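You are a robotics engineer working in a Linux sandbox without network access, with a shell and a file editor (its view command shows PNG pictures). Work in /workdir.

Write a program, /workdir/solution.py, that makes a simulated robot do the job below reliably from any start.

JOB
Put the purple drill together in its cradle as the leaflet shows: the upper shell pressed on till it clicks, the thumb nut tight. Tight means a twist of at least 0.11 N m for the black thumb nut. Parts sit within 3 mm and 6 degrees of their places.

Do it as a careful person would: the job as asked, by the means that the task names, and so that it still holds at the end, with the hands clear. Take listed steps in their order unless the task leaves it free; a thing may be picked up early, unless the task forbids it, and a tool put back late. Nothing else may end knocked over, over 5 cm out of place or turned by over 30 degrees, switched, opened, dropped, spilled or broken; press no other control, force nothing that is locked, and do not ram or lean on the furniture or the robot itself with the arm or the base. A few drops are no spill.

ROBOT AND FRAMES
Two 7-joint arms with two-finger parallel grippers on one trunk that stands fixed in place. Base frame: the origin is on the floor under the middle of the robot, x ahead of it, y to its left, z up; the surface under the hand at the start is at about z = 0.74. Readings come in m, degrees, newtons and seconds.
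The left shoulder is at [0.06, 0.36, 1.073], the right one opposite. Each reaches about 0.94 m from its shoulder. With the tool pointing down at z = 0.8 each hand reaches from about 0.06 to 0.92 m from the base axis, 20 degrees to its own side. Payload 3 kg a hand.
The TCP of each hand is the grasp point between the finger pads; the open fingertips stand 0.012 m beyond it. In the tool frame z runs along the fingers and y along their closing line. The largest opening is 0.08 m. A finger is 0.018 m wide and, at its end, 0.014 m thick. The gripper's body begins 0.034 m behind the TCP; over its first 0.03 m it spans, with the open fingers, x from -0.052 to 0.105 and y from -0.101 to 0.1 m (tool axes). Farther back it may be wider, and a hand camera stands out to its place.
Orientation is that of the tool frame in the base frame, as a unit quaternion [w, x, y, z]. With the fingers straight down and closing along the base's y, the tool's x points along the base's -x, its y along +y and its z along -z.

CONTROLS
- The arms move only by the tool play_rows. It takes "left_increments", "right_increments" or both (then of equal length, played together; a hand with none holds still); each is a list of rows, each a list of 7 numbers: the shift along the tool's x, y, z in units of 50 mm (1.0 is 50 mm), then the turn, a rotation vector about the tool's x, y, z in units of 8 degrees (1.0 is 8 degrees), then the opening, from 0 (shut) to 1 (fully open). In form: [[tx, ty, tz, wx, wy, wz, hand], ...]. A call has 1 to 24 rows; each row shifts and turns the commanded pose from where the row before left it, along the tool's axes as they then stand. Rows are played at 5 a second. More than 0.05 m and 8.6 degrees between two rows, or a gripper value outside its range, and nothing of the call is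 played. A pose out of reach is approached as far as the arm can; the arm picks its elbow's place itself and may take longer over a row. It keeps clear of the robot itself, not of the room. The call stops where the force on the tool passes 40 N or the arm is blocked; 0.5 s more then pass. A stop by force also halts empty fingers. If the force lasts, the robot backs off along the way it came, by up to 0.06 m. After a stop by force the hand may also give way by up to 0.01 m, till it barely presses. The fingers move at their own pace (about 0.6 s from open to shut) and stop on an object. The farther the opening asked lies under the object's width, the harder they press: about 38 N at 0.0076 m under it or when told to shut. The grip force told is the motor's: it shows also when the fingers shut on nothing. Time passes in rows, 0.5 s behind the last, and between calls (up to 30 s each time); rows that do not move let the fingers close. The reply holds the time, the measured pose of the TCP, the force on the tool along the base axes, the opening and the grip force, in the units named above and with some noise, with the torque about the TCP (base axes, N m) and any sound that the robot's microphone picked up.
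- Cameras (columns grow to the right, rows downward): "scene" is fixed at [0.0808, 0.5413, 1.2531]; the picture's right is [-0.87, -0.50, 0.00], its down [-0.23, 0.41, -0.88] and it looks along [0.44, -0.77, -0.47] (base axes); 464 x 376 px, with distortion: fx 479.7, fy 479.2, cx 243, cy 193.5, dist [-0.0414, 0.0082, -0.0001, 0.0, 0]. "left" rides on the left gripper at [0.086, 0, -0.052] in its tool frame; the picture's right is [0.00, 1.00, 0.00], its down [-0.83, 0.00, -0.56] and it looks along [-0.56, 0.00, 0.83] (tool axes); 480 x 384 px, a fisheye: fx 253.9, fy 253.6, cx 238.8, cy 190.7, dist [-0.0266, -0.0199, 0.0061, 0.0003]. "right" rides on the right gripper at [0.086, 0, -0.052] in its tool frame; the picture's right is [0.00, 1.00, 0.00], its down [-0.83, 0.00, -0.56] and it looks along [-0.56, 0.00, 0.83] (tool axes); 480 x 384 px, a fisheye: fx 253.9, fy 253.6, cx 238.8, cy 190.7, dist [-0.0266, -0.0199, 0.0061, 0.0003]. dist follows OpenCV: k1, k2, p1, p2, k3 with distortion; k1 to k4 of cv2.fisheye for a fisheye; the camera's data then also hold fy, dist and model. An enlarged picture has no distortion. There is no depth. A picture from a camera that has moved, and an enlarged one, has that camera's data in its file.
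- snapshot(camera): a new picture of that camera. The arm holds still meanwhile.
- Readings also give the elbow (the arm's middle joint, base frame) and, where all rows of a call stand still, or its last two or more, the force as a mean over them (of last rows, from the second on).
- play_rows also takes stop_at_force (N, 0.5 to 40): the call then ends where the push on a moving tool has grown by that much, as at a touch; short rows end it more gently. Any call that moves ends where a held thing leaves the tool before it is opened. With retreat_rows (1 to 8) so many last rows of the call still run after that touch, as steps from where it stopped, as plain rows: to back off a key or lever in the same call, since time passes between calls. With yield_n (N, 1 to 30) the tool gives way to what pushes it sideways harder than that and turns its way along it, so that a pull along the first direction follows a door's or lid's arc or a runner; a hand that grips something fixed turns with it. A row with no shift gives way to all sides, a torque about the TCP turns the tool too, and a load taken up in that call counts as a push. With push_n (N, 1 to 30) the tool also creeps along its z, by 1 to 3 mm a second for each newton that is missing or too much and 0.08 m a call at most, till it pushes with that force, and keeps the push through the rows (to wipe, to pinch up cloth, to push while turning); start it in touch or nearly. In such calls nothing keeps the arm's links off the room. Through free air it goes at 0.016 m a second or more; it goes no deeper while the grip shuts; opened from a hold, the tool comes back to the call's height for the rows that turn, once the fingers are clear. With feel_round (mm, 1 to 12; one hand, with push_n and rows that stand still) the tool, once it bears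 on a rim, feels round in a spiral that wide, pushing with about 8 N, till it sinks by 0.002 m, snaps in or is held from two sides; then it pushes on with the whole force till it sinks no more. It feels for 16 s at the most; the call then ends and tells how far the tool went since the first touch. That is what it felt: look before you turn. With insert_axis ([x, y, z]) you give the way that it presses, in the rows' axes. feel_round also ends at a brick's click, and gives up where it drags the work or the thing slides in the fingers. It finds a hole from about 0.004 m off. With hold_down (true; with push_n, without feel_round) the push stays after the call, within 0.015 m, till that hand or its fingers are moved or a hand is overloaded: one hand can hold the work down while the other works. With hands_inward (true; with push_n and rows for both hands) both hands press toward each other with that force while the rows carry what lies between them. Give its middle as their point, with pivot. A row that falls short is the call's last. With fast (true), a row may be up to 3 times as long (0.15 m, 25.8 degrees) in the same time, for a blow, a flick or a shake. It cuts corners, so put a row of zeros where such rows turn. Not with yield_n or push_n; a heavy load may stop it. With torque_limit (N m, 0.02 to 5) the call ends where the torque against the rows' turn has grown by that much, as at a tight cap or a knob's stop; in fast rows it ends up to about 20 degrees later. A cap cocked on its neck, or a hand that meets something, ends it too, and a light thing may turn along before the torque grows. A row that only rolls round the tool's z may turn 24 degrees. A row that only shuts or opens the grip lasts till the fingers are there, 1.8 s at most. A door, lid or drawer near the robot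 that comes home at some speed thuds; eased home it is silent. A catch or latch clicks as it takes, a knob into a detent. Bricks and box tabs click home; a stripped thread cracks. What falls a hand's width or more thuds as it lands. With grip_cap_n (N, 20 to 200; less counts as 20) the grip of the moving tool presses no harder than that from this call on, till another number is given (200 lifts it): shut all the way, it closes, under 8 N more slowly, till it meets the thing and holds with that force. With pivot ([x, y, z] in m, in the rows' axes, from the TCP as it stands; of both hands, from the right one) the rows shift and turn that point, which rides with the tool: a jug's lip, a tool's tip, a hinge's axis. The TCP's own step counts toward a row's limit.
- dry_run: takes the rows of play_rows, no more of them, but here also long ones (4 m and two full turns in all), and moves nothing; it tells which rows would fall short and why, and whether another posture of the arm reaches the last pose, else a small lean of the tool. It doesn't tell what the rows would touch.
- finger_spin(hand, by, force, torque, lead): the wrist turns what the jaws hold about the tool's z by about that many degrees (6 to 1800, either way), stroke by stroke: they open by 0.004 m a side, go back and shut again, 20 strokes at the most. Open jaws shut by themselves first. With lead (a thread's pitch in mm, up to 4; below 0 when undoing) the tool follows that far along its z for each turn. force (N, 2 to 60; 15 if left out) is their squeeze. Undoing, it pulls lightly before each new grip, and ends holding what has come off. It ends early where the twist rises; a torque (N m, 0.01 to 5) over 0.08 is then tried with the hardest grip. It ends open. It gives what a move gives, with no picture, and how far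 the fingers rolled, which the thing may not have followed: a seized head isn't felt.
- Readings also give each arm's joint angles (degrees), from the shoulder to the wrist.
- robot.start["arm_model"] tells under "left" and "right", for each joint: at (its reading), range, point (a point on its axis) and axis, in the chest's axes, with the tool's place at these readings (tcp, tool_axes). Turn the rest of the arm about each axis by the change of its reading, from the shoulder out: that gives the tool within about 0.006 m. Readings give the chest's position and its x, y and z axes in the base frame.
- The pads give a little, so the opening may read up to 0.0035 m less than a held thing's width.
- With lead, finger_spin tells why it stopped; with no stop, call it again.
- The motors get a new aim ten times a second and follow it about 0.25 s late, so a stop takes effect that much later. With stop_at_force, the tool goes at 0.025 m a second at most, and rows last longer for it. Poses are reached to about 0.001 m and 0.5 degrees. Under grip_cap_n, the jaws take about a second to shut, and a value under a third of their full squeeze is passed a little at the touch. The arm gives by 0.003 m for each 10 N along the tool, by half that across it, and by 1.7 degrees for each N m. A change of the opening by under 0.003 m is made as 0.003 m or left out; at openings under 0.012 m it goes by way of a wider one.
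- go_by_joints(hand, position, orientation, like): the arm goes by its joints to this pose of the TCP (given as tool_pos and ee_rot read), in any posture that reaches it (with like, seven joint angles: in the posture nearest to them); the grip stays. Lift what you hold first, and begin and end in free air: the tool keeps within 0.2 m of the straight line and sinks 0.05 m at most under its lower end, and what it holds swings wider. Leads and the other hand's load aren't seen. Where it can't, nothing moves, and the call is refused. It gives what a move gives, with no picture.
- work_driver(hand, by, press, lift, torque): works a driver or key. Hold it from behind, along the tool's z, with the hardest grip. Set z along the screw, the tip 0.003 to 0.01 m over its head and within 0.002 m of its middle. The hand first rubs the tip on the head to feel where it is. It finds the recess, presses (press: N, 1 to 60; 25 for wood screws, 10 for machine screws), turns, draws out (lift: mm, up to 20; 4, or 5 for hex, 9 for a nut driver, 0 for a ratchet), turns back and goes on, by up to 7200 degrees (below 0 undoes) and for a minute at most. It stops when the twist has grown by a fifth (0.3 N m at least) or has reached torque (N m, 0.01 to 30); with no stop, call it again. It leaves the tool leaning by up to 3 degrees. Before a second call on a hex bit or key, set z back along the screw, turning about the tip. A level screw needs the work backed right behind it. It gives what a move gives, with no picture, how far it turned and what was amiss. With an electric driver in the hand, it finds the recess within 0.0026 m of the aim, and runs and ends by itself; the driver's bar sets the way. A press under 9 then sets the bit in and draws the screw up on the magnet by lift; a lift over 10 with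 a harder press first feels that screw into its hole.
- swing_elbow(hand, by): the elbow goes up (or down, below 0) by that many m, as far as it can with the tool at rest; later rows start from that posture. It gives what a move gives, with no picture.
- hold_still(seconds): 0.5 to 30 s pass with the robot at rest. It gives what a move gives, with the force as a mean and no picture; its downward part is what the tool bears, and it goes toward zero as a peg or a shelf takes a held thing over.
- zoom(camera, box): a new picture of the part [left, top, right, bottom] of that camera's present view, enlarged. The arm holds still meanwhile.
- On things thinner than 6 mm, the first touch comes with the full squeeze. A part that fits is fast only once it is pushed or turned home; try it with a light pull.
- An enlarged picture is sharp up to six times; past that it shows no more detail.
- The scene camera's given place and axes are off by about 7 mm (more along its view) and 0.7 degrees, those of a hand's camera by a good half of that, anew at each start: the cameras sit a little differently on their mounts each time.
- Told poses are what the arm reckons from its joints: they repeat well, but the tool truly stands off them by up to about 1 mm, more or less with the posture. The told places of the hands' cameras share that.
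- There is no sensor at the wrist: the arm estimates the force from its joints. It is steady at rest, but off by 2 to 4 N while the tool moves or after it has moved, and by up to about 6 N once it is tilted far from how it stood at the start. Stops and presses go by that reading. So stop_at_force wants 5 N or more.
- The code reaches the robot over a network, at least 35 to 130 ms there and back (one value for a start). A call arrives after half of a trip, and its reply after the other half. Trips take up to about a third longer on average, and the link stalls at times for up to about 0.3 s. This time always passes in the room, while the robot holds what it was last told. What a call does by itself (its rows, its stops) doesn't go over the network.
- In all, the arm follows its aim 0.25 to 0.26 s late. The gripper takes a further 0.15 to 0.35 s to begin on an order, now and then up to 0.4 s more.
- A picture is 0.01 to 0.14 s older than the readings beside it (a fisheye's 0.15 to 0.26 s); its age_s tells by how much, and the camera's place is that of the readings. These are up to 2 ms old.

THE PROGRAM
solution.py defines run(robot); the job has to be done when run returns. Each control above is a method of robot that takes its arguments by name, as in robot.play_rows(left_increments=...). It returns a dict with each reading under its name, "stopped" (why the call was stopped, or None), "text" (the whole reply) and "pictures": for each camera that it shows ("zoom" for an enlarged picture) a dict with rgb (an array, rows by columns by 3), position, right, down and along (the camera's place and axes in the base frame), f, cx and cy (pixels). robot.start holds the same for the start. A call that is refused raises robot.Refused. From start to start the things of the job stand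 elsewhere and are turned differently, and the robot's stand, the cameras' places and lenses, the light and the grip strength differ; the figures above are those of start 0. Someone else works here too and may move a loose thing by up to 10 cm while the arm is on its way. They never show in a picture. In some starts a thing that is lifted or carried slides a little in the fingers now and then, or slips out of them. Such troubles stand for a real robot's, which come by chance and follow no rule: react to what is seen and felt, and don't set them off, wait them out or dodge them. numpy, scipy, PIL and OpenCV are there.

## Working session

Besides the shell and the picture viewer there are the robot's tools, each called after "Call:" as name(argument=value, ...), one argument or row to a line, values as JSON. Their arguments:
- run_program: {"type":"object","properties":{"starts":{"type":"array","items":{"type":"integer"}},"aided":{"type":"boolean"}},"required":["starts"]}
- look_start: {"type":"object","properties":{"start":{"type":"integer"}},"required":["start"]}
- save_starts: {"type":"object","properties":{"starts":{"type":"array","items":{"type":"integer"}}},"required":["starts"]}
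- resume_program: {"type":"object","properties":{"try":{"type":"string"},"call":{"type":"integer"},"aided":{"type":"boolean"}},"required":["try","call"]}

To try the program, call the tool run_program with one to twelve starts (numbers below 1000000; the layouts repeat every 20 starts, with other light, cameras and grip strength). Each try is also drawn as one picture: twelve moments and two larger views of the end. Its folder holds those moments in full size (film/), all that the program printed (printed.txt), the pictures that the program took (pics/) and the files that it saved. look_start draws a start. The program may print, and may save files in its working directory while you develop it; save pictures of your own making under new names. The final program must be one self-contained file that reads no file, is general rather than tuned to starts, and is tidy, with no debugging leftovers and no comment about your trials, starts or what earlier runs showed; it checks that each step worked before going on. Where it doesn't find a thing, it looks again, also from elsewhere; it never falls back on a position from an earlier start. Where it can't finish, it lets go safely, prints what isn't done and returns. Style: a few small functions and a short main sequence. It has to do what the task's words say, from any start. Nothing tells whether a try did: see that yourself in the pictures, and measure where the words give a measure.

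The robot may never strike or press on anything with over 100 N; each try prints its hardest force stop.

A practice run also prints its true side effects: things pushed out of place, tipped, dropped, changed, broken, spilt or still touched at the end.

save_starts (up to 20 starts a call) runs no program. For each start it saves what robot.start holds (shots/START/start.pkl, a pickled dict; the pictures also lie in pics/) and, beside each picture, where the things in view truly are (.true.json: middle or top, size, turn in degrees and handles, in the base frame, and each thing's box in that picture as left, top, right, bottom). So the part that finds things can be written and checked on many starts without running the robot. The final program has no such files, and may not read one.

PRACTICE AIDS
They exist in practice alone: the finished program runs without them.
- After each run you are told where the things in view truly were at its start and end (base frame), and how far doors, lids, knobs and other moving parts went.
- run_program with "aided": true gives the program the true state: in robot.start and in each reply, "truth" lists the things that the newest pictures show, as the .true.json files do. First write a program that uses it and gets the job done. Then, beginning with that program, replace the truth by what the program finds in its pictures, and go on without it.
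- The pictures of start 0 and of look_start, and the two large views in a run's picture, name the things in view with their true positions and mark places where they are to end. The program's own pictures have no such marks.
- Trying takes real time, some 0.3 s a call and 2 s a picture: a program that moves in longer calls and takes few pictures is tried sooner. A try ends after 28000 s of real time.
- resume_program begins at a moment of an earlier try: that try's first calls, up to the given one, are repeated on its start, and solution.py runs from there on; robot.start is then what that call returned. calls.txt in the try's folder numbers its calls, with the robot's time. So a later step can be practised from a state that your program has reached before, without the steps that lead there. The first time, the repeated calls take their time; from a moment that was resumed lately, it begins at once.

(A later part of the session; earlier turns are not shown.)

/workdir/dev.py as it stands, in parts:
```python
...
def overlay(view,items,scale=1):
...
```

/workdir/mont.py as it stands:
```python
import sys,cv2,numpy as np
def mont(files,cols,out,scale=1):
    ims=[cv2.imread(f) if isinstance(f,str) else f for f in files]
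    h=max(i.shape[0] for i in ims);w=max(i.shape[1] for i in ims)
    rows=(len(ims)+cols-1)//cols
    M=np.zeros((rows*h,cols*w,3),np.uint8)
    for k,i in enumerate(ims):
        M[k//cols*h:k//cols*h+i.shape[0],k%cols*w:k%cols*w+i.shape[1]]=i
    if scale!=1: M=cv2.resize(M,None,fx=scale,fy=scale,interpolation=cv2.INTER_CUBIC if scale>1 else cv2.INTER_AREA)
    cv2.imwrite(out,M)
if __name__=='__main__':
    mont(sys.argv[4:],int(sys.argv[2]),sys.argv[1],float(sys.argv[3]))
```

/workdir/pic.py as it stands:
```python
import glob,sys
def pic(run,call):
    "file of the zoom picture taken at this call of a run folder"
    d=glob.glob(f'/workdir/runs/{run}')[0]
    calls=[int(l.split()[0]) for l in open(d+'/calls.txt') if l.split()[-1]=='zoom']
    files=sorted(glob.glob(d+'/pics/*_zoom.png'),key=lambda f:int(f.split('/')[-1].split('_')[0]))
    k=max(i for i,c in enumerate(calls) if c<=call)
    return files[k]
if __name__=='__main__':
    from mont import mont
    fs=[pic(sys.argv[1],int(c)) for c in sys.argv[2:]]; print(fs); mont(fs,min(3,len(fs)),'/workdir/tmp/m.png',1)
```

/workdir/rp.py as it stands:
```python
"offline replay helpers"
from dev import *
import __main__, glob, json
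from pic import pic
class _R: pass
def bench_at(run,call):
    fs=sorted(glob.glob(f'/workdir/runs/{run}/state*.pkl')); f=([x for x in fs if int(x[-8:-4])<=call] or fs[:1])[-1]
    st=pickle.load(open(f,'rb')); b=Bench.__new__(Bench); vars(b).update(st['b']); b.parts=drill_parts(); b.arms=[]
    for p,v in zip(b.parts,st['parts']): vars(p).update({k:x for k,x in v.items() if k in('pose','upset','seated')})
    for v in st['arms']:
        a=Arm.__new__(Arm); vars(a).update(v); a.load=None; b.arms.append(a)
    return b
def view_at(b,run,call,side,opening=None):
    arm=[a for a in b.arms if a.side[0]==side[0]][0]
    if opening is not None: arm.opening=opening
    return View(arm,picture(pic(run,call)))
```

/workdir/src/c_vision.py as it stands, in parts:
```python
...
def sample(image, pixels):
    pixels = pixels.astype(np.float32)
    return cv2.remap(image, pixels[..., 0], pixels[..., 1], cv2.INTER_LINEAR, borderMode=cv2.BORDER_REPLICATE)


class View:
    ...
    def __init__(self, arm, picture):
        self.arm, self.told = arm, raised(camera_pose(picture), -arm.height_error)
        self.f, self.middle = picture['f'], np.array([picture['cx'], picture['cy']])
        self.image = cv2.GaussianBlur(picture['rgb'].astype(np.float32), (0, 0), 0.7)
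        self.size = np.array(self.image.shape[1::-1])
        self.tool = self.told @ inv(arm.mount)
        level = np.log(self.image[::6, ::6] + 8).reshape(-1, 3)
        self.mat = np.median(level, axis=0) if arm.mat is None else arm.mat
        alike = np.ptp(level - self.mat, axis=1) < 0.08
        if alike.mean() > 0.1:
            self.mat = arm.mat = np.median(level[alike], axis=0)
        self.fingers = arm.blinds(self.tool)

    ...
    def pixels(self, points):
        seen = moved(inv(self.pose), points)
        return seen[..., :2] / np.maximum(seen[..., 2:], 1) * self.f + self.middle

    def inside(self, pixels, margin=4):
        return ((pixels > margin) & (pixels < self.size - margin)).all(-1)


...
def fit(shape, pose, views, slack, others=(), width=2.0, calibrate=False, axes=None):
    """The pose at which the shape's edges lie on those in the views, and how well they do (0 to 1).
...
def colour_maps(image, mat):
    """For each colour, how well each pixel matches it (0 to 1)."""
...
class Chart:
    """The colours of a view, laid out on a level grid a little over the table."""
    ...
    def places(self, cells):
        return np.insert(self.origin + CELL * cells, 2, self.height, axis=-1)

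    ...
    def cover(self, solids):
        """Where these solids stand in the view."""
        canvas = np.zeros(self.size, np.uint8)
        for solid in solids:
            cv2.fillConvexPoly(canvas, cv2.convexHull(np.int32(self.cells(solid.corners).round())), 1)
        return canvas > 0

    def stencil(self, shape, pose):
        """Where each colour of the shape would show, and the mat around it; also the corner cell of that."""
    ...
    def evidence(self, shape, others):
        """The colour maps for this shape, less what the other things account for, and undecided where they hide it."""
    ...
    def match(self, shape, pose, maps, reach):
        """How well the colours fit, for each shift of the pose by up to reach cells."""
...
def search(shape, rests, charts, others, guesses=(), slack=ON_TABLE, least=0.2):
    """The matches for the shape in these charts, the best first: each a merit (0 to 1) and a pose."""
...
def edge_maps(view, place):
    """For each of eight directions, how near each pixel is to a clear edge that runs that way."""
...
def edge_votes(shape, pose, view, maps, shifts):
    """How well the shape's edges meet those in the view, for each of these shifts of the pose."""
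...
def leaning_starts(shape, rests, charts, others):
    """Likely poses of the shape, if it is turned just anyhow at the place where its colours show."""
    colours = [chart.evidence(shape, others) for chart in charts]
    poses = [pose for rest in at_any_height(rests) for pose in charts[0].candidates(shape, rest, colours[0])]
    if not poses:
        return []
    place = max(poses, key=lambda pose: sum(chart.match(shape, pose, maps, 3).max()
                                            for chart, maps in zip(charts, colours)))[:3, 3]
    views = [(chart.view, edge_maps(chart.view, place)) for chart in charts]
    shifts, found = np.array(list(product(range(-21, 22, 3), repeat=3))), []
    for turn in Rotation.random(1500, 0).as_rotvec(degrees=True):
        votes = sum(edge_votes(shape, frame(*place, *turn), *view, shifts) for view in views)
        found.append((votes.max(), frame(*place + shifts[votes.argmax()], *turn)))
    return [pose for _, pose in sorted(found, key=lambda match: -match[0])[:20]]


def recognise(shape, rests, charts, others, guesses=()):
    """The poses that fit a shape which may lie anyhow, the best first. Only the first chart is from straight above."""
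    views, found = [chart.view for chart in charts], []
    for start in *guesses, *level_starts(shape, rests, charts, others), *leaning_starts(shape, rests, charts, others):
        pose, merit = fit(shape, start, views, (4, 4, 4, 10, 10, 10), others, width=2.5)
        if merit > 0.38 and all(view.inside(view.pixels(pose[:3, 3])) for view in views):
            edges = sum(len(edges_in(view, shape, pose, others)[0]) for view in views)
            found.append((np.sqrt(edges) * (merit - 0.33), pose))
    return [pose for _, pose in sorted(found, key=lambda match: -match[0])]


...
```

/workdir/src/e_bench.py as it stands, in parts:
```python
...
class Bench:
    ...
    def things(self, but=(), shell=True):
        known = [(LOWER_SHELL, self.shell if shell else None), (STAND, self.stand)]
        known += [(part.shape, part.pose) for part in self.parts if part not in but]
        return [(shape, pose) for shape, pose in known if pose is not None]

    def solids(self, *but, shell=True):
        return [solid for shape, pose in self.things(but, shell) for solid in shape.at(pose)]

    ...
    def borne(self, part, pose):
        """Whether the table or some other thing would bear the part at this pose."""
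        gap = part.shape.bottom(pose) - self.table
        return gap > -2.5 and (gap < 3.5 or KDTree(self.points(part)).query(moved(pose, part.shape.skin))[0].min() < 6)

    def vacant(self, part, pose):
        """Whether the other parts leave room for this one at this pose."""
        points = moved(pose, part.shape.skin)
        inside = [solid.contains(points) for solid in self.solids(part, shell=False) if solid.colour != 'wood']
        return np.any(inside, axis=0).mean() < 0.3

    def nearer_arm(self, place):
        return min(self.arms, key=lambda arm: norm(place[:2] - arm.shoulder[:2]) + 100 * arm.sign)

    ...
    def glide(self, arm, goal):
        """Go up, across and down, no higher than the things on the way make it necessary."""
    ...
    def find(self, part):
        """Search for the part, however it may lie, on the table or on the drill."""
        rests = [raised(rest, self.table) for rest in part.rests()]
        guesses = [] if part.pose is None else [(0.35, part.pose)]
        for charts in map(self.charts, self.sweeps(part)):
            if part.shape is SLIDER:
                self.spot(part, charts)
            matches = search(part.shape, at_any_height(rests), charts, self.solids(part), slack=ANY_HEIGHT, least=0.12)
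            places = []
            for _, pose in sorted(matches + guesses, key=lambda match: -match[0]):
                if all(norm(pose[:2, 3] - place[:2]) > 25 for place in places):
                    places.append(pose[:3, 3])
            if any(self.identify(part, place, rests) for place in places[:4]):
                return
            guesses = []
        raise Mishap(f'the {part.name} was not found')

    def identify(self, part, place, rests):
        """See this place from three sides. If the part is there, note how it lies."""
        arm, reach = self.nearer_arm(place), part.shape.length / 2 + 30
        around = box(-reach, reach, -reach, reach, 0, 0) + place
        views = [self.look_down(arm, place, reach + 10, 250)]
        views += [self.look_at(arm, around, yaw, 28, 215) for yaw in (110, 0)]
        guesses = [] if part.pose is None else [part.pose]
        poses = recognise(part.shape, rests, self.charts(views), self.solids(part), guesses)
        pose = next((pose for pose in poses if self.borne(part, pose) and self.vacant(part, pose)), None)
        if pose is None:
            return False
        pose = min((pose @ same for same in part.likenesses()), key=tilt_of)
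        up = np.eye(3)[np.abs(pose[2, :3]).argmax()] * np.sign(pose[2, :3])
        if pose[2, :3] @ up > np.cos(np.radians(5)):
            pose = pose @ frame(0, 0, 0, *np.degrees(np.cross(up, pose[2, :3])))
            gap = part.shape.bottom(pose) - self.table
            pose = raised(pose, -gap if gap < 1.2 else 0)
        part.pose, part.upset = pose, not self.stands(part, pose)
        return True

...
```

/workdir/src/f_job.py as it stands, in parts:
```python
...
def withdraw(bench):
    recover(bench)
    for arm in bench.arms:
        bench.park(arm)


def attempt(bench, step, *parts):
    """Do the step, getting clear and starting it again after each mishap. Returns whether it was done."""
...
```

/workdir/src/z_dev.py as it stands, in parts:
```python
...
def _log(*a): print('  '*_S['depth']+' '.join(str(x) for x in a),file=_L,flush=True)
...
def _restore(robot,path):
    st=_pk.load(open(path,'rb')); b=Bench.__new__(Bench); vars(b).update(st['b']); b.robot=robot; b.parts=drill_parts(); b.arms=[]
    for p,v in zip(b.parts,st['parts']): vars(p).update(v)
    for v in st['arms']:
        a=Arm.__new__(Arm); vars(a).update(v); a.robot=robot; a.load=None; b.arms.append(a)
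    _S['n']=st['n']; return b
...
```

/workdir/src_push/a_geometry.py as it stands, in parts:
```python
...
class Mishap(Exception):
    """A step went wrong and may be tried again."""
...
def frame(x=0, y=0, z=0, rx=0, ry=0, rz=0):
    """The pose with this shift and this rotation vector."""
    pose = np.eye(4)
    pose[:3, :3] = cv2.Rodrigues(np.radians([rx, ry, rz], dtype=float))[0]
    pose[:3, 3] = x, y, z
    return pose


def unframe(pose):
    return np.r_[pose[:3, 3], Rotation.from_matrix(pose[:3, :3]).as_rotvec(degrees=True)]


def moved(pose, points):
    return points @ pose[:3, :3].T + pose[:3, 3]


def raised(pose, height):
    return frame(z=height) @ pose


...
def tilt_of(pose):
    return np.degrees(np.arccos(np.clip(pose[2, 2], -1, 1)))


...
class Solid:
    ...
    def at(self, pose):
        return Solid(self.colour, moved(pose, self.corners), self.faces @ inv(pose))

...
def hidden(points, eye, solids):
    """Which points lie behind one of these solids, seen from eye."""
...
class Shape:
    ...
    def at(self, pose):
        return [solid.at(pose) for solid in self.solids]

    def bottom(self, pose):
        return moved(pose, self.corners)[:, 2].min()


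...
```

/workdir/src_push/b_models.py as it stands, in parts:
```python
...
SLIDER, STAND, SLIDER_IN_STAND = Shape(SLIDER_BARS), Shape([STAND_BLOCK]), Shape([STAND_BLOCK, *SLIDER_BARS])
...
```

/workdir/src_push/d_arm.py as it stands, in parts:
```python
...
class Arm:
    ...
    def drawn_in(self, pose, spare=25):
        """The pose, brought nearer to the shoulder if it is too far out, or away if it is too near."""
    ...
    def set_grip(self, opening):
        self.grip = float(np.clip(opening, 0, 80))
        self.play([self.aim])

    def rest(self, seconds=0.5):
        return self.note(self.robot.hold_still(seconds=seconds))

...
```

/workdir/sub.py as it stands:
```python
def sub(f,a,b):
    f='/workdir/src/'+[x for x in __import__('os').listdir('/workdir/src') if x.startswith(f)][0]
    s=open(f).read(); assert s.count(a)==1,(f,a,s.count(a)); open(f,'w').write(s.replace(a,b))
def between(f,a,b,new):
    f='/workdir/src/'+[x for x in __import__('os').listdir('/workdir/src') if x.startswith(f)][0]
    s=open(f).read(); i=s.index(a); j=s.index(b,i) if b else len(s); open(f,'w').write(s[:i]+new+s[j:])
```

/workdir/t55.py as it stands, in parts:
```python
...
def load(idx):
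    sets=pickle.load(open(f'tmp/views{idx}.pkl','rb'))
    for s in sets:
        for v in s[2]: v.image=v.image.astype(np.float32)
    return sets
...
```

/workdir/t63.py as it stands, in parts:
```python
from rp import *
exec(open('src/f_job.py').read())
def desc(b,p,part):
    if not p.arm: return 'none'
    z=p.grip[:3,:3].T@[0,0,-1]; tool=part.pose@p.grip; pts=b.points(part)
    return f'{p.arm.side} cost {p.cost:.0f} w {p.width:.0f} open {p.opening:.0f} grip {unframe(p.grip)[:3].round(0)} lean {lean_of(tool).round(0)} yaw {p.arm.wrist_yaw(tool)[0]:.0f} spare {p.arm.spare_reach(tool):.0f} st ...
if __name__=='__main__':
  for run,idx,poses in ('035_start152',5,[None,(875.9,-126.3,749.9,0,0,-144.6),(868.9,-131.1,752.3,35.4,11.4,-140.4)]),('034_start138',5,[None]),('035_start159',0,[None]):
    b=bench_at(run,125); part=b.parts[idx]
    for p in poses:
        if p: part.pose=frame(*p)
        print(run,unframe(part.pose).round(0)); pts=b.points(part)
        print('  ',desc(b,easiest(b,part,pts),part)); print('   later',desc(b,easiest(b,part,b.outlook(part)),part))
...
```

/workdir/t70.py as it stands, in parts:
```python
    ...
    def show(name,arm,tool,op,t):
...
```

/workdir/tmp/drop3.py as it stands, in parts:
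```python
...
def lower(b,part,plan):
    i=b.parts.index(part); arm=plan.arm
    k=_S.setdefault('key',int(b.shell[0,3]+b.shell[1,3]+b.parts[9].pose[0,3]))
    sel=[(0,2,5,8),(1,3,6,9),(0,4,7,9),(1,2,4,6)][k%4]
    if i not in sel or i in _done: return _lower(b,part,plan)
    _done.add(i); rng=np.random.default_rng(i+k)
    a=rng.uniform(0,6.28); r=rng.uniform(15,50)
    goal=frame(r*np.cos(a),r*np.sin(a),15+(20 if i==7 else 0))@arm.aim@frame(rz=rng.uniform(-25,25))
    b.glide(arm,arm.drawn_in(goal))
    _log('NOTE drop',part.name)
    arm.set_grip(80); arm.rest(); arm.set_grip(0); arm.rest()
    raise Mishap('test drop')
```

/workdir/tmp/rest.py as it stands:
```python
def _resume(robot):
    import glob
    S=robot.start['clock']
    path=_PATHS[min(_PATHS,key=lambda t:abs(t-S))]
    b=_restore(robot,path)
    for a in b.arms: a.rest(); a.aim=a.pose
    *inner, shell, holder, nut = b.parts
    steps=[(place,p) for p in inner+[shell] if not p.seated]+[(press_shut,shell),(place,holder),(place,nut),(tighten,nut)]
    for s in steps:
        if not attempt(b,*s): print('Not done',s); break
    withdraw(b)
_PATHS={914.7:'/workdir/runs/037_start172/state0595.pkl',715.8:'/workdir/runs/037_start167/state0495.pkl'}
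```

```bash
cd /workdir && cat > t74.py <<'EOF'
"cache the charts and masks for colour tuning"
from rp import *
import re,sys
out=[]
for d in sorted(glob.glob('runs/03[3457]_*'))[int(sys.argv[1])::2]:
    run=d[5:]; L=open(d+'/log.txt').read().split('\n')
    calls=[int(l.split()[0]) for l in open(d+'/calls.txt') if l.split()[-1]=='zoom']
    b=bench_at(run,0); 
    for a in b.arms: a.mat=None
    jobs=[(c,'left' if k<2 else 'right',None,None) for k,c in enumerate(calls[:8])]
    for i,l in enumerate(L):
        m=re.match(r'\s*#(\d+) search (\w+) ',l); n=re.match(r'\s*spot (.*?) \[(.*?)\]',L[i+1]) if m else None
        if n and 'locate' in L[i-1]: jobs.append((int(m[1]),None,n[1],frame(*map(float,n[2].split()))))
    for c,side,name,pose in jobs:
        if name:
            b=bench_at(run,c); part=[p for p in b.parts if p.name==name][0]; part.pose=pose; side=b.nearer_arm(pose[:3,3]).side
        v=view_at(b,run,c,side,80); ch=Chart(v,b.table)
        img=sample(v.image,v.pixels(ch.places(np.dstack(np.indices(ch.size)[::-1]))))
        rec=dict(run=run,call=c,side=side,close=bool(name),img=img.round().astype(np.uint8),small=v.image[::6,::6].round().astype(np.uint8),mat=v.mat,seen=ch.seen,parts={})
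        for part in b.parts:
            if name and part.name!=name or part.pose is None: continue
            if not v.inside(v.pixels(moved(part.pose,part.shape.corners)),10).all() or hidden(part.pose[None,:3,3],ch.eye,v.fingers)[0]: continue
            shape=SLIDER_IN_STAND if part.shape is SLIDER else part.shape
            others=[s for sh,p in b.things([part]) if not(sh is STAND and part.shape is SLIDER) for s in sh.at(p)]
            maps=ch.evidence(shape,others); m=ch.match(shape,part.pose,maps,2); k=np.unravel_index(m.argmax(),m.shape)
            masks,corner=ch.stencil(shape,part.pose); pix={}; free=ch.seen&~ch.cover(others)
            for col,mask in masks.items():
                ys,xs=np.nonzero(mask); ys=np.clip(ys+corner[1]+k[0]-2,0,img.shape[0]-1); xs=np.clip(xs+corner[0]+k[1]-2,0,img.shape[1]-1)
                pix[col]=(ys.astype(np.int16),xs.astype(np.int16),free[ys,xs])
            rec['parts'][part.name]=pix
        out.append(rec)
pickle.dump(out,open(f'tmp/col{sys.argv[1]}.pkl','wb'))
EOF
(OMP_NUM_THREADS=1 timeout 560 python t74.py 0 > tmp/a.txt 2>&1 & OMP_NUM_THREADS=1 timeout 560 python t74.py 1 > tmp/b.txt 2>&1; wait); cat tmp/a.txt tmp/b.txt | tail; ls -la tmp/col?.pkl
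cat > t75.py <<'EOF'
from dev import *
D=pickle.load(open('tmp/col0.pkl','rb'))+pickle.load(open('tmp/col1.pkl','rb'))
def score(maps,pix):
    t=w=0
    for c,(ys,xs,free) in pix.items():
        v=maps[c][ys,xs]; v=np.where(free,v,0.6) if c=='mat' else np.maximum(v,0.25*~free)
        t+=np.sqrt(len(ys))*np.log(0.1+v.mean()); w+=np.sqrt(len(ys))
    return np.exp(t/w)-0.1
def evaluate(name,f,show=0):
    R=[]; anchors={}
    for d in D:
        small=np.log(np.float32(d['small'])+8).reshape(-1,3)
        d['anchor']=anchors.setdefault((d['run'],d['side']),np.median(small,axis=0)); d['level']=small
        if not d['parts']: continue
        maps=f(d)
        R+=[(score(maps,pix),d['close'],d['run'],d['call'],p) for p,pix in d['parts'].items()]
    for close in (False,True):
        s=np.array([r[0] for r in R if r[1]==close]); print(name,'close' if close else 'far  ',len(s),'min',np.sort(s)[:8].round(2),'p5',np.percentile(s,5).round(3),'mean',s.mean().round(3))
    for r in sorted(R)[:show]: print('   ',round(r[0],2),*r[1:])
def anchored(d,tol):
    alike=np.ptp(d['level']-d['anchor'],axis=1)<tol
    return np.median(d['level'][alike],axis=0) if alike.mean()>0.1 else d['anchor']
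def local(d,mat,tol=0.12,r=31,tint=1):
    img=np.float32(d['img']); level=np.log(img+8)-mat
    w=np.float32((np.ptp(level,axis=-1)<tol)&d['seen'])[...,None]
    loc=cv2.blur(level*w,(r,r))/(cv2.blur(w,(r,r))[...,None]+0.05)
    m=loc.mean(-1,keepdims=True)
    return mat+m+tint*(loc-m)
if __name__=='__main__':
    evaluate('V0',lambda d:colour_maps(np.float32(d['img']),d['mat']))
    for tol in (0.08,0.12,0.15): evaluate(f'anch{tol}',lambda d:colour_maps(np.float32(d['img']),anchored(d,tol)))
    for tint in (0,0.5,1): evaluate(f'local{tint}',lambda d:colour_maps(np.float32(d['img']),local(d,anchored(d,0.12),tint=tint)),6)
EOF
OMP_NUM_THREADS=1 timeout 500 python t75.py
```

```text
-rw-r--r-- 1 agent agent 74510751 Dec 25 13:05 tmp/col0.pkl
-rw-r--r-- 1 agent agent 75043818 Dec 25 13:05 tmp/col1.pkl
V0 far   827 min [0.19 0.37 0.38 0.39 0.4  0.4  0.4  0.42] p5 0.548 mean 0.702
V0 close 581 min [0.3  0.35 0.36 0.49 0.49 0.49 0.5  0.51] p5 0.573 mean 0.729
anch0.08 far   827 min [0.21 0.38 0.38 0.39 0.41 0.43 0.44 0.45] p5 0.552 mean 0.701
anch0.08 close 581 min [0.49 0.49 0.5  0.5  0.51 0.51 0.52 0.52] p5 0.574 mean 0.734
anch0.12 far   827 min [0.2  0.38 0.39 0.4  0.4  0.42 0.42 0.42] p5 0.539 mean 0.701
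anch0.12 close 581 min [0.49 0.49 0.49 0.5  0.51 0.51 0.51 0.52] p5 0.574 mean 0.734
anch0.15 far   827 min [0.18 0.34 0.39 0.39 0.4  0.42 0.43 0.43] p5 0.547 mean 0.7
anch0.15 close 581 min [0.49 0.49 0.49 0.5  0.5  0.5  0.51 0.51] p5 0.575 mean 0.734
local0 far   827 min [0.2  0.39 0.39 0.4  0.4  0.42 0.45 0.46] p5 0.551 mean 0.698
local0 close 581 min [0.48 0.49 0.49 0.5  0.51 0.51 0.51 0.52] p5 0.568 mean 0.724
    0.2 False 035_start154 35 bit holder
    0.39 False 034_start130 35 motor
    0.39 False 033_start117 35 trigger switch
    0.4 False 034_start120 31 bit holder
    0.4 False 034_start120 35 motor
    0.42 False 034_start120 43 contact block
local0.5 far   827 min [0.31 0.42 0.48 0.49 0.49 0.49 0.49 0.5 ] p5 0.59 mean 0.719
local0.5 close 581 min [0.49 0.49 0.49 0.5  0.51 0.51 0.52 0.53] p5 0.576 mean 0.738
    0.31 False 035_start154 35 bit holder
    0.42 False 033_start117 35 trigger switch
    0.48 False 033_start101 39 direction slider
    0.49 False 035_start141 39 direction slider
    0.49 False 034_start120 35 motor
    0.49 True 034_start138 389 speed board
local1 far   827 min [0.36 0.39 0.47 0.48 0.49 0.51 0.52 0.52] p5 0.593 mean 0.721
local1 close 581 min [0.48 0.49 0.49 0.5  0.5  0.5  0.52 0.52] p5 0.572 mean 0.742
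    0.36 False 035_start154 35 bit holder
    0.39 False 033_start117 35 trigger switch
    0.47 False 033_start101 39 direction slider
    0.48 False 035_start141 39 direction slider
    0.48 True 037_start162 338 speed board
    0.49 True 034_start138 389 speed board
```

```bash
cd /workdir && python - <<'EOF'
from sub import *
between('c',"        self.mat = np.median(level, axis=0) if arm.mat is None","        self.fingers =","""        if arm.mat is None:
            arm.mat = np.median(level, axis=0)
        alike = np.ptp(level - arm.mat, axis=1) < 0.08
        self.mat = np.median(level[alike], axis=0) if alike.mean() > 0.1 else arm.mat
""")
between('e',"            places = []\n","            guesses = []\n        raise","""            likely = []
            for _, pose in sorted(matches + guesses, key=lambda match: -match[0]):
                if all(norm((pose - other)[:2, 3]) > 25 for other in likely):
                    likely.append(pose)
            if any(self.identify(part, pose, rests) for pose in likely[:4]):
                return
""")
sub('e','''    def identify(self, part, place, rests):
        """See this place from three sides. If the part is there, note how it lies."""
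        arm, reach = self.nearer_arm(place), part.shape.length / 2 + 30
''','''    def identify(self, part, guess, rests):
        """See the place of this guess from three sides. If the part is there, note how it lies."""
        place = guess[:3, 3]
        arm, reach = self.nearer_arm(place), part.shape.length / 2 + 30
''')
sub('e','''        guesses = [] if part.pose is None else [part.pose]
        poses = recognise''','''        guesses = [guess] if part.pose is None else [guess, part.pose]
        poses = recognise''')
EOF
cat > tmp/drop4.py <<'EOF'

_lower=lower; _take=take; _done={}
def lower(b,part,plan):
    i=b.parts.index(part); arm=plan.arm
    k=_S.setdefault('key',int(b.shell[0,3]+b.shell[1,3]+b.parts[9].pose[0,3]+1000*b.robot.start['right_tool_pos'][0]+b.arms[0].camera_error[0,3]*100))
    if i not in (7,8) or _done.get(i,0)>=(2 if i==7 else 1): return _lower(b,part,plan)
    _done[i]=_done.get(i,0)+1; rng=np.random.default_rng(abs(i+k+17*_done[i]))
    a=rng.uniform(0,6.28); r=rng.uniform(10,130 if i==7 else 50)
    goal=frame(r*np.cos(a),r*np.sin(a),rng.uniform(5,30))@arm.aim@frame(rz=rng.uniform(-35,35))
    b.glide(arm,arm.drawn_in(goal))
    _log('NOTE drop',part.name,unframe(inv(b.shell)@arm.pose@arm.held))
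    arm.set_grip(80); arm.rest(); arm.set_grip(0); arm.rest()
    raise Mishap('test drop')

def _resume(robot):
    S=robot.start['clock']
    path=_PATHS[min(_PATHS,key=lambda t:abs(t-S))]
    b=_restore(robot,path)
    for a in b.arms: a.rest(); a.aim=a.pose
    *inner, shell, holder, nut = b.parts
    steps=[(place,p) for p in inner+[shell] if not p.seated]+[(press_shut,shell),(place,holder)]
    for s in steps:
        if not attempt(b,*s): print('Not done',s[0]); break
    withdraw(b)
EOF
python - <<'EOF'
import re
P={}
for r in ('037_start166','037_start170','037_start175','037_start160','037_start162','037_start192'):
    L=open(f'/workdir/runs/{r}/log.txt').read()
    c=int(re.search(r'#(\d+) \[\d+s\] place upper shell',L)[1])
    t=[float(l.split()[1]) for l in open(f'/workdir/runs/{r}/calls.txt') if l.split()[0]==str(c)][0]
    P[t]=f'/workdir/runs/{r}/state{c:04d}.pkl'; print(r,c,t)
open('/workdir/tmp/drop4.py','a').write(f'_PATHS={P}\n')
EOF
./mk tmp/drop4.py
```

```text
037_start166 429 608.6
037_start170 495 667.4
037_start175 616 875.4
037_start160 555 757.4
037_start162 505 733.8
037_start192 542 810.5
```

Call:
resume_program(
  try="037_start166",
  call=429,
)

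```text
start 166: the program ran to its end; ended at 4595 s after 1400 calls; force stops 0; side effects: none; picture: runs/040_start166/film.png
truly, at the start (base frame, m): drill motor middle [0.796, -0.183, 0.758], turned -1.0 degrees; drill gearbox middle [0.758, -0.346, 0.762], turned -9.0 degrees; trigger switch middle [0.697, -0.465, 0.752], turned -12.0 degrees; speed control board middle [0.528, -0.013, 0.751], turned 48.0 degrees; contact block middle [0.51, -0.277, 0.751], turned -16.0 degrees; work light middle [0.729, -0.251, 0.75], turned -122.0 degrees; direction slider middle [0.48, -0.121, 0.769], turned -61.0 degrees; bit holder middle [0.631, -0.247, 0.746], turned 110.0 degrees; upper drill shell middle [0.719, 0.157, 0.755], turned -133.0 degrees; black thumb nut middle [0.597, -0.405, 0.749], turned 139.0 degrees; lower drill shell middle [0.671, -0.053, 0.79], turned -90.0 degrees; slider stand middle [0.48, -0.121, 0.752], turned -61.0 degrees; battery cell middle [0.588, 0.343, 0.766], turned 90.0 degrees; battery cell middle [0.642, 0.343, 0.766], turned 90.0 degrees; cell stand middle [0.615, 0.37, 0.748], turned -90.0 degrees; battery cell middle [0.588, 0.397, 0.766], turned 90.0 degrees
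truly, at the end (base frame, m): drill motor middle [0.741, -0.03, 0.779], turned -91.0 degrees; drill gearbox middle [0.739, -0.131, 0.779], turned -90.0 degrees; trigger switch middle [0.685, -0.062, 0.779], turned -91.0 degrees; speed control board middle [0.638, -0.035, 0.779], turned -89.0 degrees; contact block middle [0.582, -0.04, 0.779], turned -91.0 degrees; work light middle [0.591, -0.088, 0.779], turned -91.0 degrees; direction slider middle [0.71, -0.055, 0.779], turned 89.0 degrees; bit holder middle [0.631, -0.247, 0.746], turned 110.0 degrees; upper drill shell middle [0.673, 0.026, 0.803], turned -66.0 degrees; black thumb nut middle [0.597, -0.405, 0.749], turned 139.0 degrees; battery cell middle [0.588, 0.397, 0.766], turned 90.0 degrees; battery cell middle [0.588, 0.343, 0.766], turned 90.0 degrees; battery cell middle [0.642, 0.397, 0.766], turned 90.0 degrees; cell stand middle [0.615, 0.37, 0.748], turned -90.0 degrees; battery cell middle [0.642, 0.343, 0.766], turned 90.0 degrees; battery case middle [0.65, 0.537, 0.761], turned -90.0 degrees
Mishap: test drop
Mishap: test drop
Mishap: the upper shell was not found
Mishap: the upper shell was not found
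Mishap: the upper shell was not found
Mishap: the upper shell was not found
Mishap: the upper shell was not found
Mishap: the upper shell was not found
Not done <function _wrap.<locals>.g at 0x7f9cdf17d580>
```

Call:
resume_program(
  try="037_start170",
  call=495,
)

```text
start 170: the program ran to its end; ended at 4587 s after 1396 calls; force stops 0; side effects: none; picture: runs/041_start170/film.png
truly, at the start (base frame, m): drill motor middle [0.776, -0.099, 0.758], turned -85.0 degrees; drill gearbox middle [0.74, -0.435, 0.762], turned -145.0 degrees; trigger switch middle [0.468, -0.432, 0.752], turned 121.0 degrees; speed control board middle [0.7, 0.048, 0.751], turned -177.0 degrees; contact block middle [0.768, -0.181, 0.751], turned -40.0 degrees; work light middle [0.688, -0.27, 0.75], turned 29.0 degrees; direction slider middle [0.482, -0.164, 0.769], turned -79.0 degrees; bit holder middle [0.622, -0.23, 0.746], turned -67.0 degrees; upper drill shell middle [0.509, 0.111, 0.755], turned -156.0 degrees; black thumb nut middle [0.76, -0.242, 0.749], turned 15.0 degrees; battery cell middle [0.538, 0.293, 0.766], turned 90.0 degrees; battery cell middle [0.592, 0.293, 0.766], turned 90.0 degrees; cell stand middle [0.565, 0.32, 0.748], turned -90.0 degrees; battery cell middle [0.538, 0.347, 0.766], turned 90.0 degrees; battery cell middle [0.592, 0.347, 0.766], turned 90.0 degrees; slider stand middle [0.482, -0.164, 0.752], turned -79.0 degrees
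truly, at the end (base frame, m): drill motor middle [0.69, -0.08, 0.779], turned -90.0 degrees; drill gearbox middle [0.69, -0.181, 0.779], turned -90.0 degrees; trigger switch middle [0.635, -0.112, 0.779], turned -90.0 degrees; speed control board middle [0.588, -0.085, 0.779], turned 90.0 degrees; contact block middle [0.532, -0.091, 0.779], turned -91.0 degrees; work light middle [0.542, -0.139, 0.779], turned -91.0 degrees; direction slider middle [0.66, -0.105, 0.779], turned -90.0 degrees; bit holder middle [0.561, -0.3, 0.746], turned 0.0 degrees; upper drill shell middle [0.623, -0.025, 0.804], turned -66.0 degrees; black thumb nut middle [0.76, -0.242, 0.749], turned 15.0 degrees; battery cell middle [0.538, 0.347, 0.766], turned 90.0 degrees; battery cell middle [0.538, 0.293, 0.766], turned 90.0 degrees; battery cell middle [0.592, 0.347, 0.766], turned 90.0 degrees; battery case middle [0.6, 0.488, 0.761], turned -90.0 degrees; battery cell middle [0.538, 0.633, 0.766], turned 90.0 degrees; cell stand middle [0.565, 0.32, 0.748], turned -90.0 degrees
Mishap: test drop
Mishap: the upper shell was not found
Mishap: the upper shell was not found
Mishap: the upper shell was not found
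Mishap: the upper shell was not found
Mishap: the upper shell was not found
Mishap: the upper shell was not found
Mishap: the upper shell was not found
Not done <function _wrap.<locals>.g at 0x7f6c32d31580>
```

Call:
resume_program(
  try="037_start175",
  call=616,
)

```text
start 175: the program ran to its end; ended at 2618 s after 857 calls; force stops 0; side effects: none; picture: runs/042_start175/film.png
truly, at the start (base frame, m): drill motor middle [0.669, -0.319, 0.758], turned 142.0 degrees; drill gearbox middle [0.773, -0.146, 0.762], turned -60.0 degrees; trigger switch middle [0.841, -0.288, 0.752], turned 130.0 degrees; speed control board middle [0.512, 0.071, 0.751], turned 42.0 degrees; contact block middle [0.796, -0.035, 0.751], turned 120.0 degrees; work light middle [0.571, -0.222, 0.75], turned 40.0 degrees; direction slider middle [0.642, -0.105, 0.769], turned -84.0 degrees; bit holder middle [0.543, -0.088, 0.746], turned -123.0 degrees; upper drill shell middle [0.669, 0.343, 0.755], turned -80.0 degrees; black thumb nut middle [0.531, -0.315, 0.749], turned -29.0 degrees; lower drill shell middle [0.671, 0.097, 0.79], turned -90.0 degrees; slider stand middle [0.642, -0.105, 0.752], turned -84.0 degrees; battery cell middle [0.588, 0.493, 0.766], turned 90.0 degrees
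truly, at the end (base frame, m): drill motor middle [0.741, 0.122, 0.779], turned -90.0 degrees; drill gearbox middle [0.741, 0.021, 0.779], turned -90.0 degrees; trigger switch middle [0.686, 0.089, 0.779], turned -90.0 degrees; speed control board middle [0.639, 0.116, 0.779], turned 90.0 degrees; contact block middle [0.582, 0.11, 0.779], turned -90.0 degrees; work light middle [0.593, 0.062, 0.779], turned -90.0 degrees; direction slider middle [0.71, 0.096, 0.779], turned 90.0 degrees; bit holder middle [0.592, 0.121, 0.806], turned -90.0 degrees; upper drill shell middle [0.671, 0.098, 0.794], turned -90.0 degrees; black thumb nut middle [0.531, -0.315, 0.749], turned -29.0 degrees; battery cell middle [0.588, 0.493, 0.766], turned 90.0 degrees; battery cell middle [0.588, 0.547, 0.766], turned 90.0 degrees; battery cell middle [0.642, 0.493, 0.766], turned 90.0 degrees; cell stand middle [0.615, 0.52, 0.748], turned -90.0 degrees; battery cell middle [0.642, 0.547, 0.766], turned 90.0 degrees
Mishap: test drop
Mishap: test drop
Mishap: the right arm was stopped: stopped in row 3 (right hand): the held thing left the tool; the commanded pose is now the measured one
Mishap: test drop
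```

```bash
cd /workdir; for r in 040_start166 041_start170; do grep -n "NOTE drop" -A 22 runs/$r/log.txt | tail -24 | cut -c1-190; done; tail -1 runs/04[012]*/log.txt; python - <<'EOF'
import re,cv2,numpy as np
ims=[]
for r in ('040_start166','041_start170'):
    L=open(f'runs/{r}/log.txt').read(); L=L[L.rindex('NOTE drop'):]
    k=int(re.search(r'recognise(\d+)',L)[1]); ims.append(cv2.imread(f'runs/{r}/fit{k:03d}.jpg'))
cv2.imwrite('tmp/m.png',np.vstack(ims))
EOF
```

```text
--
64:    NOTE drop upper shell [-32.9   0.   72.8  -0.1  -0.   25.1]
65-    !! Mishap test drop
66-  !! Mishap test drop
67-#587 [619s] recover
68-#593 [622s] place upper shell
69-  #593 [622s] locate upper shell
70-    #593 [622s] find upper shell
71-      #599 search UPPER_SHELL [(0.21, array([670.3,  33.9, -76.3])), (0.17, array([668. ,  28.4, -72.9])), (0.16, array([672.6,  22.9, -74.6]))]
72-      #612 search UPPER_SHELL []
73-      #612 search UPPER_SHELL []
74-      #612 recognise17 None []
75-      not here upper shell [671.5 -21.  740.6   0.    0.    0. ] tilt 0 upset True 
76-      #627 search UPPER_SHELL []
77-      #627 search UPPER_SHELL []
78-      #627 recognise18 [672.3  42.7 783.6 -86.5  34.8  38.6] [0.51]
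79-      not here upper shell [671.5 -21.  740.6   0.    0.    0. ] tilt 0 upset True 
80-      #642 search UPPER_SHELL []
81-      #642 search UPPER_SHELL []
82-      #642 recognise19 [ 664.4   27.4  777.6  -25.7 -135.6   41. ] [0.53]
83-      not here upper shell [671.5 -21.  740.6   0.    0.    0. ] tilt 0 upset True 
84-      #682 search UPPER_SHELL [(0.27, array([674.9,  26.1, -70.1])), (0.16, array([673.9,  29. , -76.3])), (0.14, array([635.7,  25.6, 113. ]))]
85-      #696 search UPPER_SHELL []
86-      #696 search UPPER_SHELL []
17:    NOTE drop upper shell [-42.4  11.1  67.7  -0.1  -0.1  19.5]
18-    !! Mishap test drop
19-  !! Mishap test drop
20-#532 [418s] recover
21-#538 [423s] place upper shell
22-  #538 [423s] locate upper shell
23-    #538 [423s] find upper shell
24-      #543 search UPPER_SHELL [(0.21, array([617.2, -19.2, -76.4])), (0.18, array([618.4, -24.7, -74.3])), (0.17, array([624.7, -28.1, -74.3]))]
25-      #556 search UPPER_SHELL []
26-      #556 search UPPER_SHELL []
27-      #556 recognise6 None []
28-      not here upper shell [631.7 -60.6 739.6   0.    0.    0. ] tilt 0 upset True 
29-      #571 search UPPER_SHELL []
30-      #571 search UPPER_SHELL []
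31-      #571 recognise7 [ 601.3  -25.6  785.9   14.3 -113.5   50.1] [0.5]
32-      not here upper shell [631.7 -60.6 739.6   0.    0.    0. ] tilt 0 upset True 
33-      #611 search UPPER_SHELL [(0.28, array([648. , -42.6, -68.4])), (0.23, array([619.4, -25.9, -70. ])), (0.17, array([ 695.2,  -71.3, -142. ]))]
34-      #625 search UPPER_SHELL []
35-      #625 search UPPER_SHELL []
36-      #625 recognise8 None []
37-      not here upper shell [631.7 -60.6 739.6   0.    0.    0. ] tilt 0 upset True 
38-      #640 search UPPER_SHELL []
39-      #640 search UPPER_SHELL []tail: option used in invalid context -- 1
```

View /workdir/tmp/m.png

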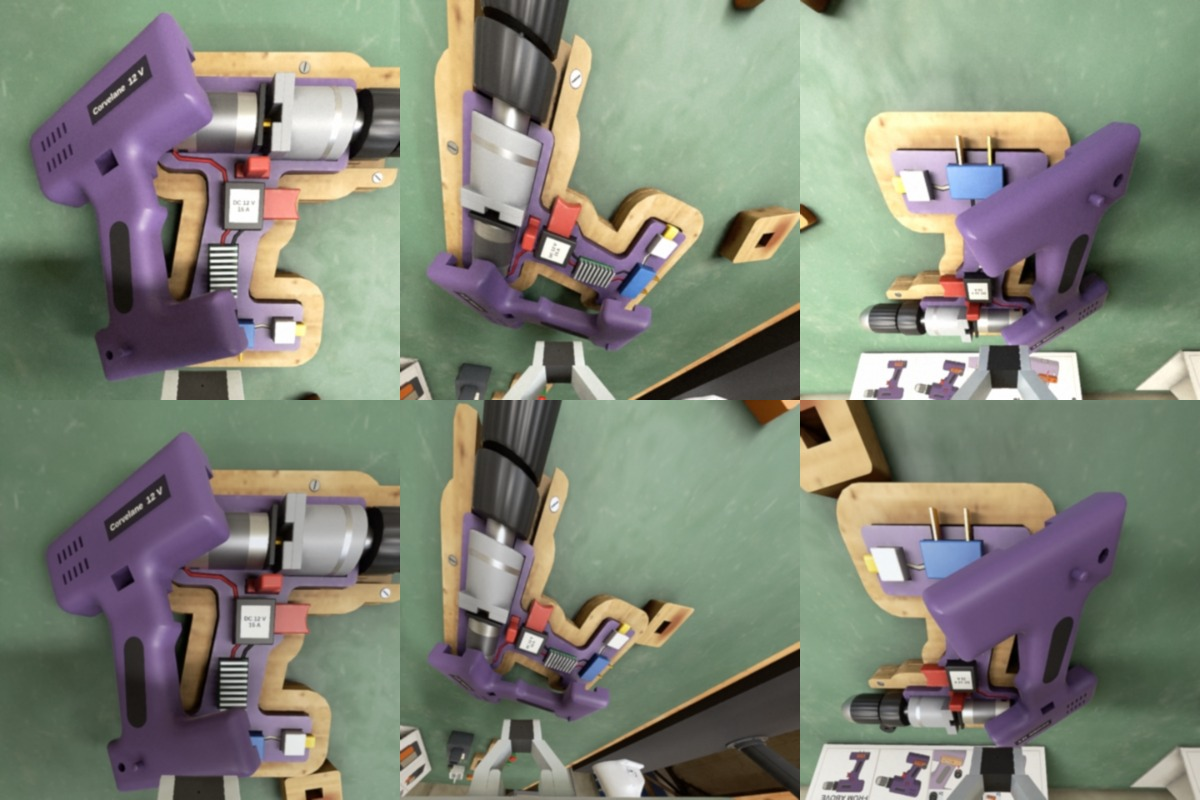

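```bash
cd /workdir && cp -r src src_bak11 && python - <<'EOF'
from sub import *
between('c',"    place = max(poses, key=lambda pose: sum(","def recognise",'''    level = max(poses, key=lambda pose: sum(chart.match(shape, pose, maps, 3).max()
                                            for chart, maps in zip(charts, colours)))
    place, shifts = level[:3, 3], np.array(list(product(range(-21, 22, 3), repeat=3)))
    views = [(chart.view, edge_maps(chart.view, place)) for chart in charts]

    def best(turns, count):
        found = []
        for turn in turns:
            votes = sum(edge_votes(shape, frame(*place) @ turn, *view, shifts) for view in views)
            found.append((votes.max(), frame(*place + shifts[votes.argmax()]) @ turn))
        return [pose for _, pose in sorted(found, key=lambda match: -match[0])[:count]]

    anyhow = [frame(0, 0, 0, *turn) for turn in Rotation.random(1500, 0).as_rotvec(degrees=True)]
    propped = [frame(0, 0, 0, rx, ry) @ frame(rz=rz) @ frame(*-place) @ level
               for rx, ry, rz in product(range(-42, 43, 6), range(-42, 43, 6), range(-16, 17, 4))
               if shape.length > 100 and np.hypot(rx, ry) < 45]
    return best(anyhow, 20) + best(propped, 8)


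''')
sub('c','''    """Likely poses of the shape, if it is turned just anyhow at the place where its colours show."""
''','''    """Likely poses of the shape, if it is turned just anyhow at the place where its colours show.

    A long shape needs finer steps, so it is also tried propped up from the level pose that suits its colours best.
    """
''')
EOF
cat > t76.py <<'EOF'
from t63 import *
import sys
run,base,c0={'a':('040_start166','037_start166',429),'b':('041_start170','037_start170',495)}[sys.argv[1]]
end={'a':612,'b':556}[sys.argv[1]]
b=bench_at(base,c0); part=b.parts[7]
calls=[int(l.split()[0]) for l in open(f'runs/{run}/calls.txt') if l.split()[-1]=='zoom']
print([c for c in calls if abs(c-end)<30 or abs(c-end+c0)<30])
if calls[0]<200 and max(calls)<1500: end-=c0
cs=[c for c in calls if c<=end][-3:]
side=b.nearer_arm(np.array({'a':[670,34,0],'b':[617,-19,0]}[sys.argv[1]],float)).side
charts=[Chart(view_at(b,run,c,side,0),b.table) for c in cs]
rests=[raised(r,b.table) for r in part.rests()]
t=time.time(); R=recognise(part.shape,rests,charts,b.solids(part)); print(cs,side,f'{time.time()-t:.0f}s')
for p in R[:6]: print(unframe(p).round(1),round(tilt_of(p)),'bottom',round(part.shape.bottom(p)-b.table,1),b.borne(part,p),b.vacant(part,p),round(fit(part.shape,p,[c.view for c in charts],(4,4,4,10,10,10),b.solids(part))[1],2),moved(p,np.array([0,0,14.5])).round())
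cv2.imwrite(f'tmp/{sys.argv[1]}.png',np.hstack([cv2.resize(overlay(c.view,[(part.shape,p) for p in R[:1]]),(400,400)) for c in charts]))
pickle.dump(R[:1],open(f'tmp/{sys.argv[1]}.pkl','wb'))
EOF
(OMP_NUM_THREADS=1 timeout 200 python t76.py a > tmp/a.txt 2>&1 & OMP_NUM_THREADS=1 timeout 200 python t76.py b > tmp/b.txt 2>&1; wait); cat tmp/a.txt tmp/b.txt
```

```text
[164, 169, 174, 180, 189, 192, 199, 207, 212, 599, 603, 608, 612, 618, 623, 627, 633, 638]
[603, 608, 612] right 3s
[35, 39, 43, 51, 56, 61, 66, 71, 76, 81, 89, 543, 547, 552, 556, 562, 567, 571, 579, 583]
[547, 552, 556] right 52s
```

```bash
cd /workdir && ls && diff -r src src_bak11; wc -l src/*.py; cat mk
```

```text
base.py
dev.py
ex1.py
fm.py
lg
lg2
lg3
m1.py
m2.py
m3.py
m4.py
m5.py
m6.py
map.py
mk
mkdata.py
mont.py
off.py
opt.py
orb.py
pic.py
pics
rp.py
runs
shots
sm
solution.py
src
src_bak1
src_bak10
src_bak11
src_bak2
src_bak3
src_bak4
src_bak5
src_bak6
src_bak7
src_bak8
src_bak9
src_push
start0
sub.py
t1.py
t10.py
t11.py
t12.py
t13.py
t14.py
t15.py
t16.py
t17.py
t18.py
t19.py
t2.py
t20.py
t21.py
t22.py
t23.py
t24.py
t25.py
t26.py
t27.py
t28.py
t29.py
t3.py
t30.py
t31.py
t32.py
t33.py
t34.py
t35.py
t36.py
t37.py
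t38.py
t39.py
t4.py
t40.py
t41.py
t42.py
t43.py
t44.py
t45.py
t46.py
t47.py
t48.py
t49.py
t5.py
t50.py
t51.py
t52.py
t53.py
t54.py
t55.py
t56.py
t57.py
t58.py
t59.py
t6.py
t60.py
t61.py
t62.py
t63.py
t64.py
t65.py
t66.py
t67.py
t68.py
t69.py
t7.py
t70.py
t71.py
t72.py
t73.py
t74.py
t75.py
t76.py
t8.py
t9.py
tmp
diff -r src/c_vision.py src_bak11/c_vision.py
302,305c302
<     """Likely poses of the shape, if it is turned just anyhow at the place where its colours show.
< 
<     A long shape needs finer steps, so it is also tried propped up from the level pose that suits its colours best.
<     """
---
>     """Likely poses of the shape, if it is turned just anyhow at the place where its colours show."""
310,312c307,308
<     level = max(poses, key=lambda pose: sum(chart.match(shape, pose, maps, 3).max()
<                                             for chart, maps in zip(charts, colours)))
<     place, shifts = level[:3, 3], np.array(list(product(range(-21, 22, 3), repeat=3)))
---
>     place = max(poses, key=lambda pose: sum(chart.match(shape, pose, maps, 3).max()
>                                             for chart, maps in zip(charts, colours)))[:3, 3]
314,326c310,314
< 
<     def best(turns, count):
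<         found = []
<         for turn in turns:
<             votes = sum(edge_votes(shape, frame(*place) @ turn, *view, shifts) for view in views)
<             found.append((votes.max(), frame(*place + shifts[votes.argmax()]) @ turn))
<         return [pose for _, pose in sorted(found, key=lambda match: -match[0])[:count]]
< 
<     anyhow = [frame(0, 0, 0, *turn) for turn in Rotation.random(1500, 0).as_rotvec(degrees=True)]
<     propped = [frame(0, 0, 0, rx, ry) @ frame(rz=rz) @ frame(*-place) @ level
<                for rx, ry, rz in product(range(-42, 43, 6), range(-42, 43, 6), range(-16, 17, 4))
<                if shape.length > 100 and np.hypot(rx, ry) < 45]
<     return best(anyhow, 20) + best(propped, 8)
---
>     shifts, found = np.array(list(product(range(-21, 22, 3), repeat=3))), []
>     for turn in Rotation.random(1500, 0).as_rotvec(degrees=True):
>         votes = sum(edge_votes(shape, frame(*place, *turn), *view, shifts) for view in views)
>         found.append((votes.max(), frame(*place + shifts[votes.argmax()], *turn)))
>     return [pose for _, pose in sorted(found, key=lambda match: -match[0])[:20]]
  214 src/a_geometry.py
  162 src/b_models.py
  366 src/c_vision.py
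  179 src/d_arm.py
  542 src/e_bench.py
  305 src/f_job.py
  132 src/z_dev.py
 1900 total
#!/bin/bash
cd /workdir; cat src/[a-f]_*.py src/z_dev.py $1 > solution.py; python -c "import ast;ast.parse(open('solution.py').read())"
```

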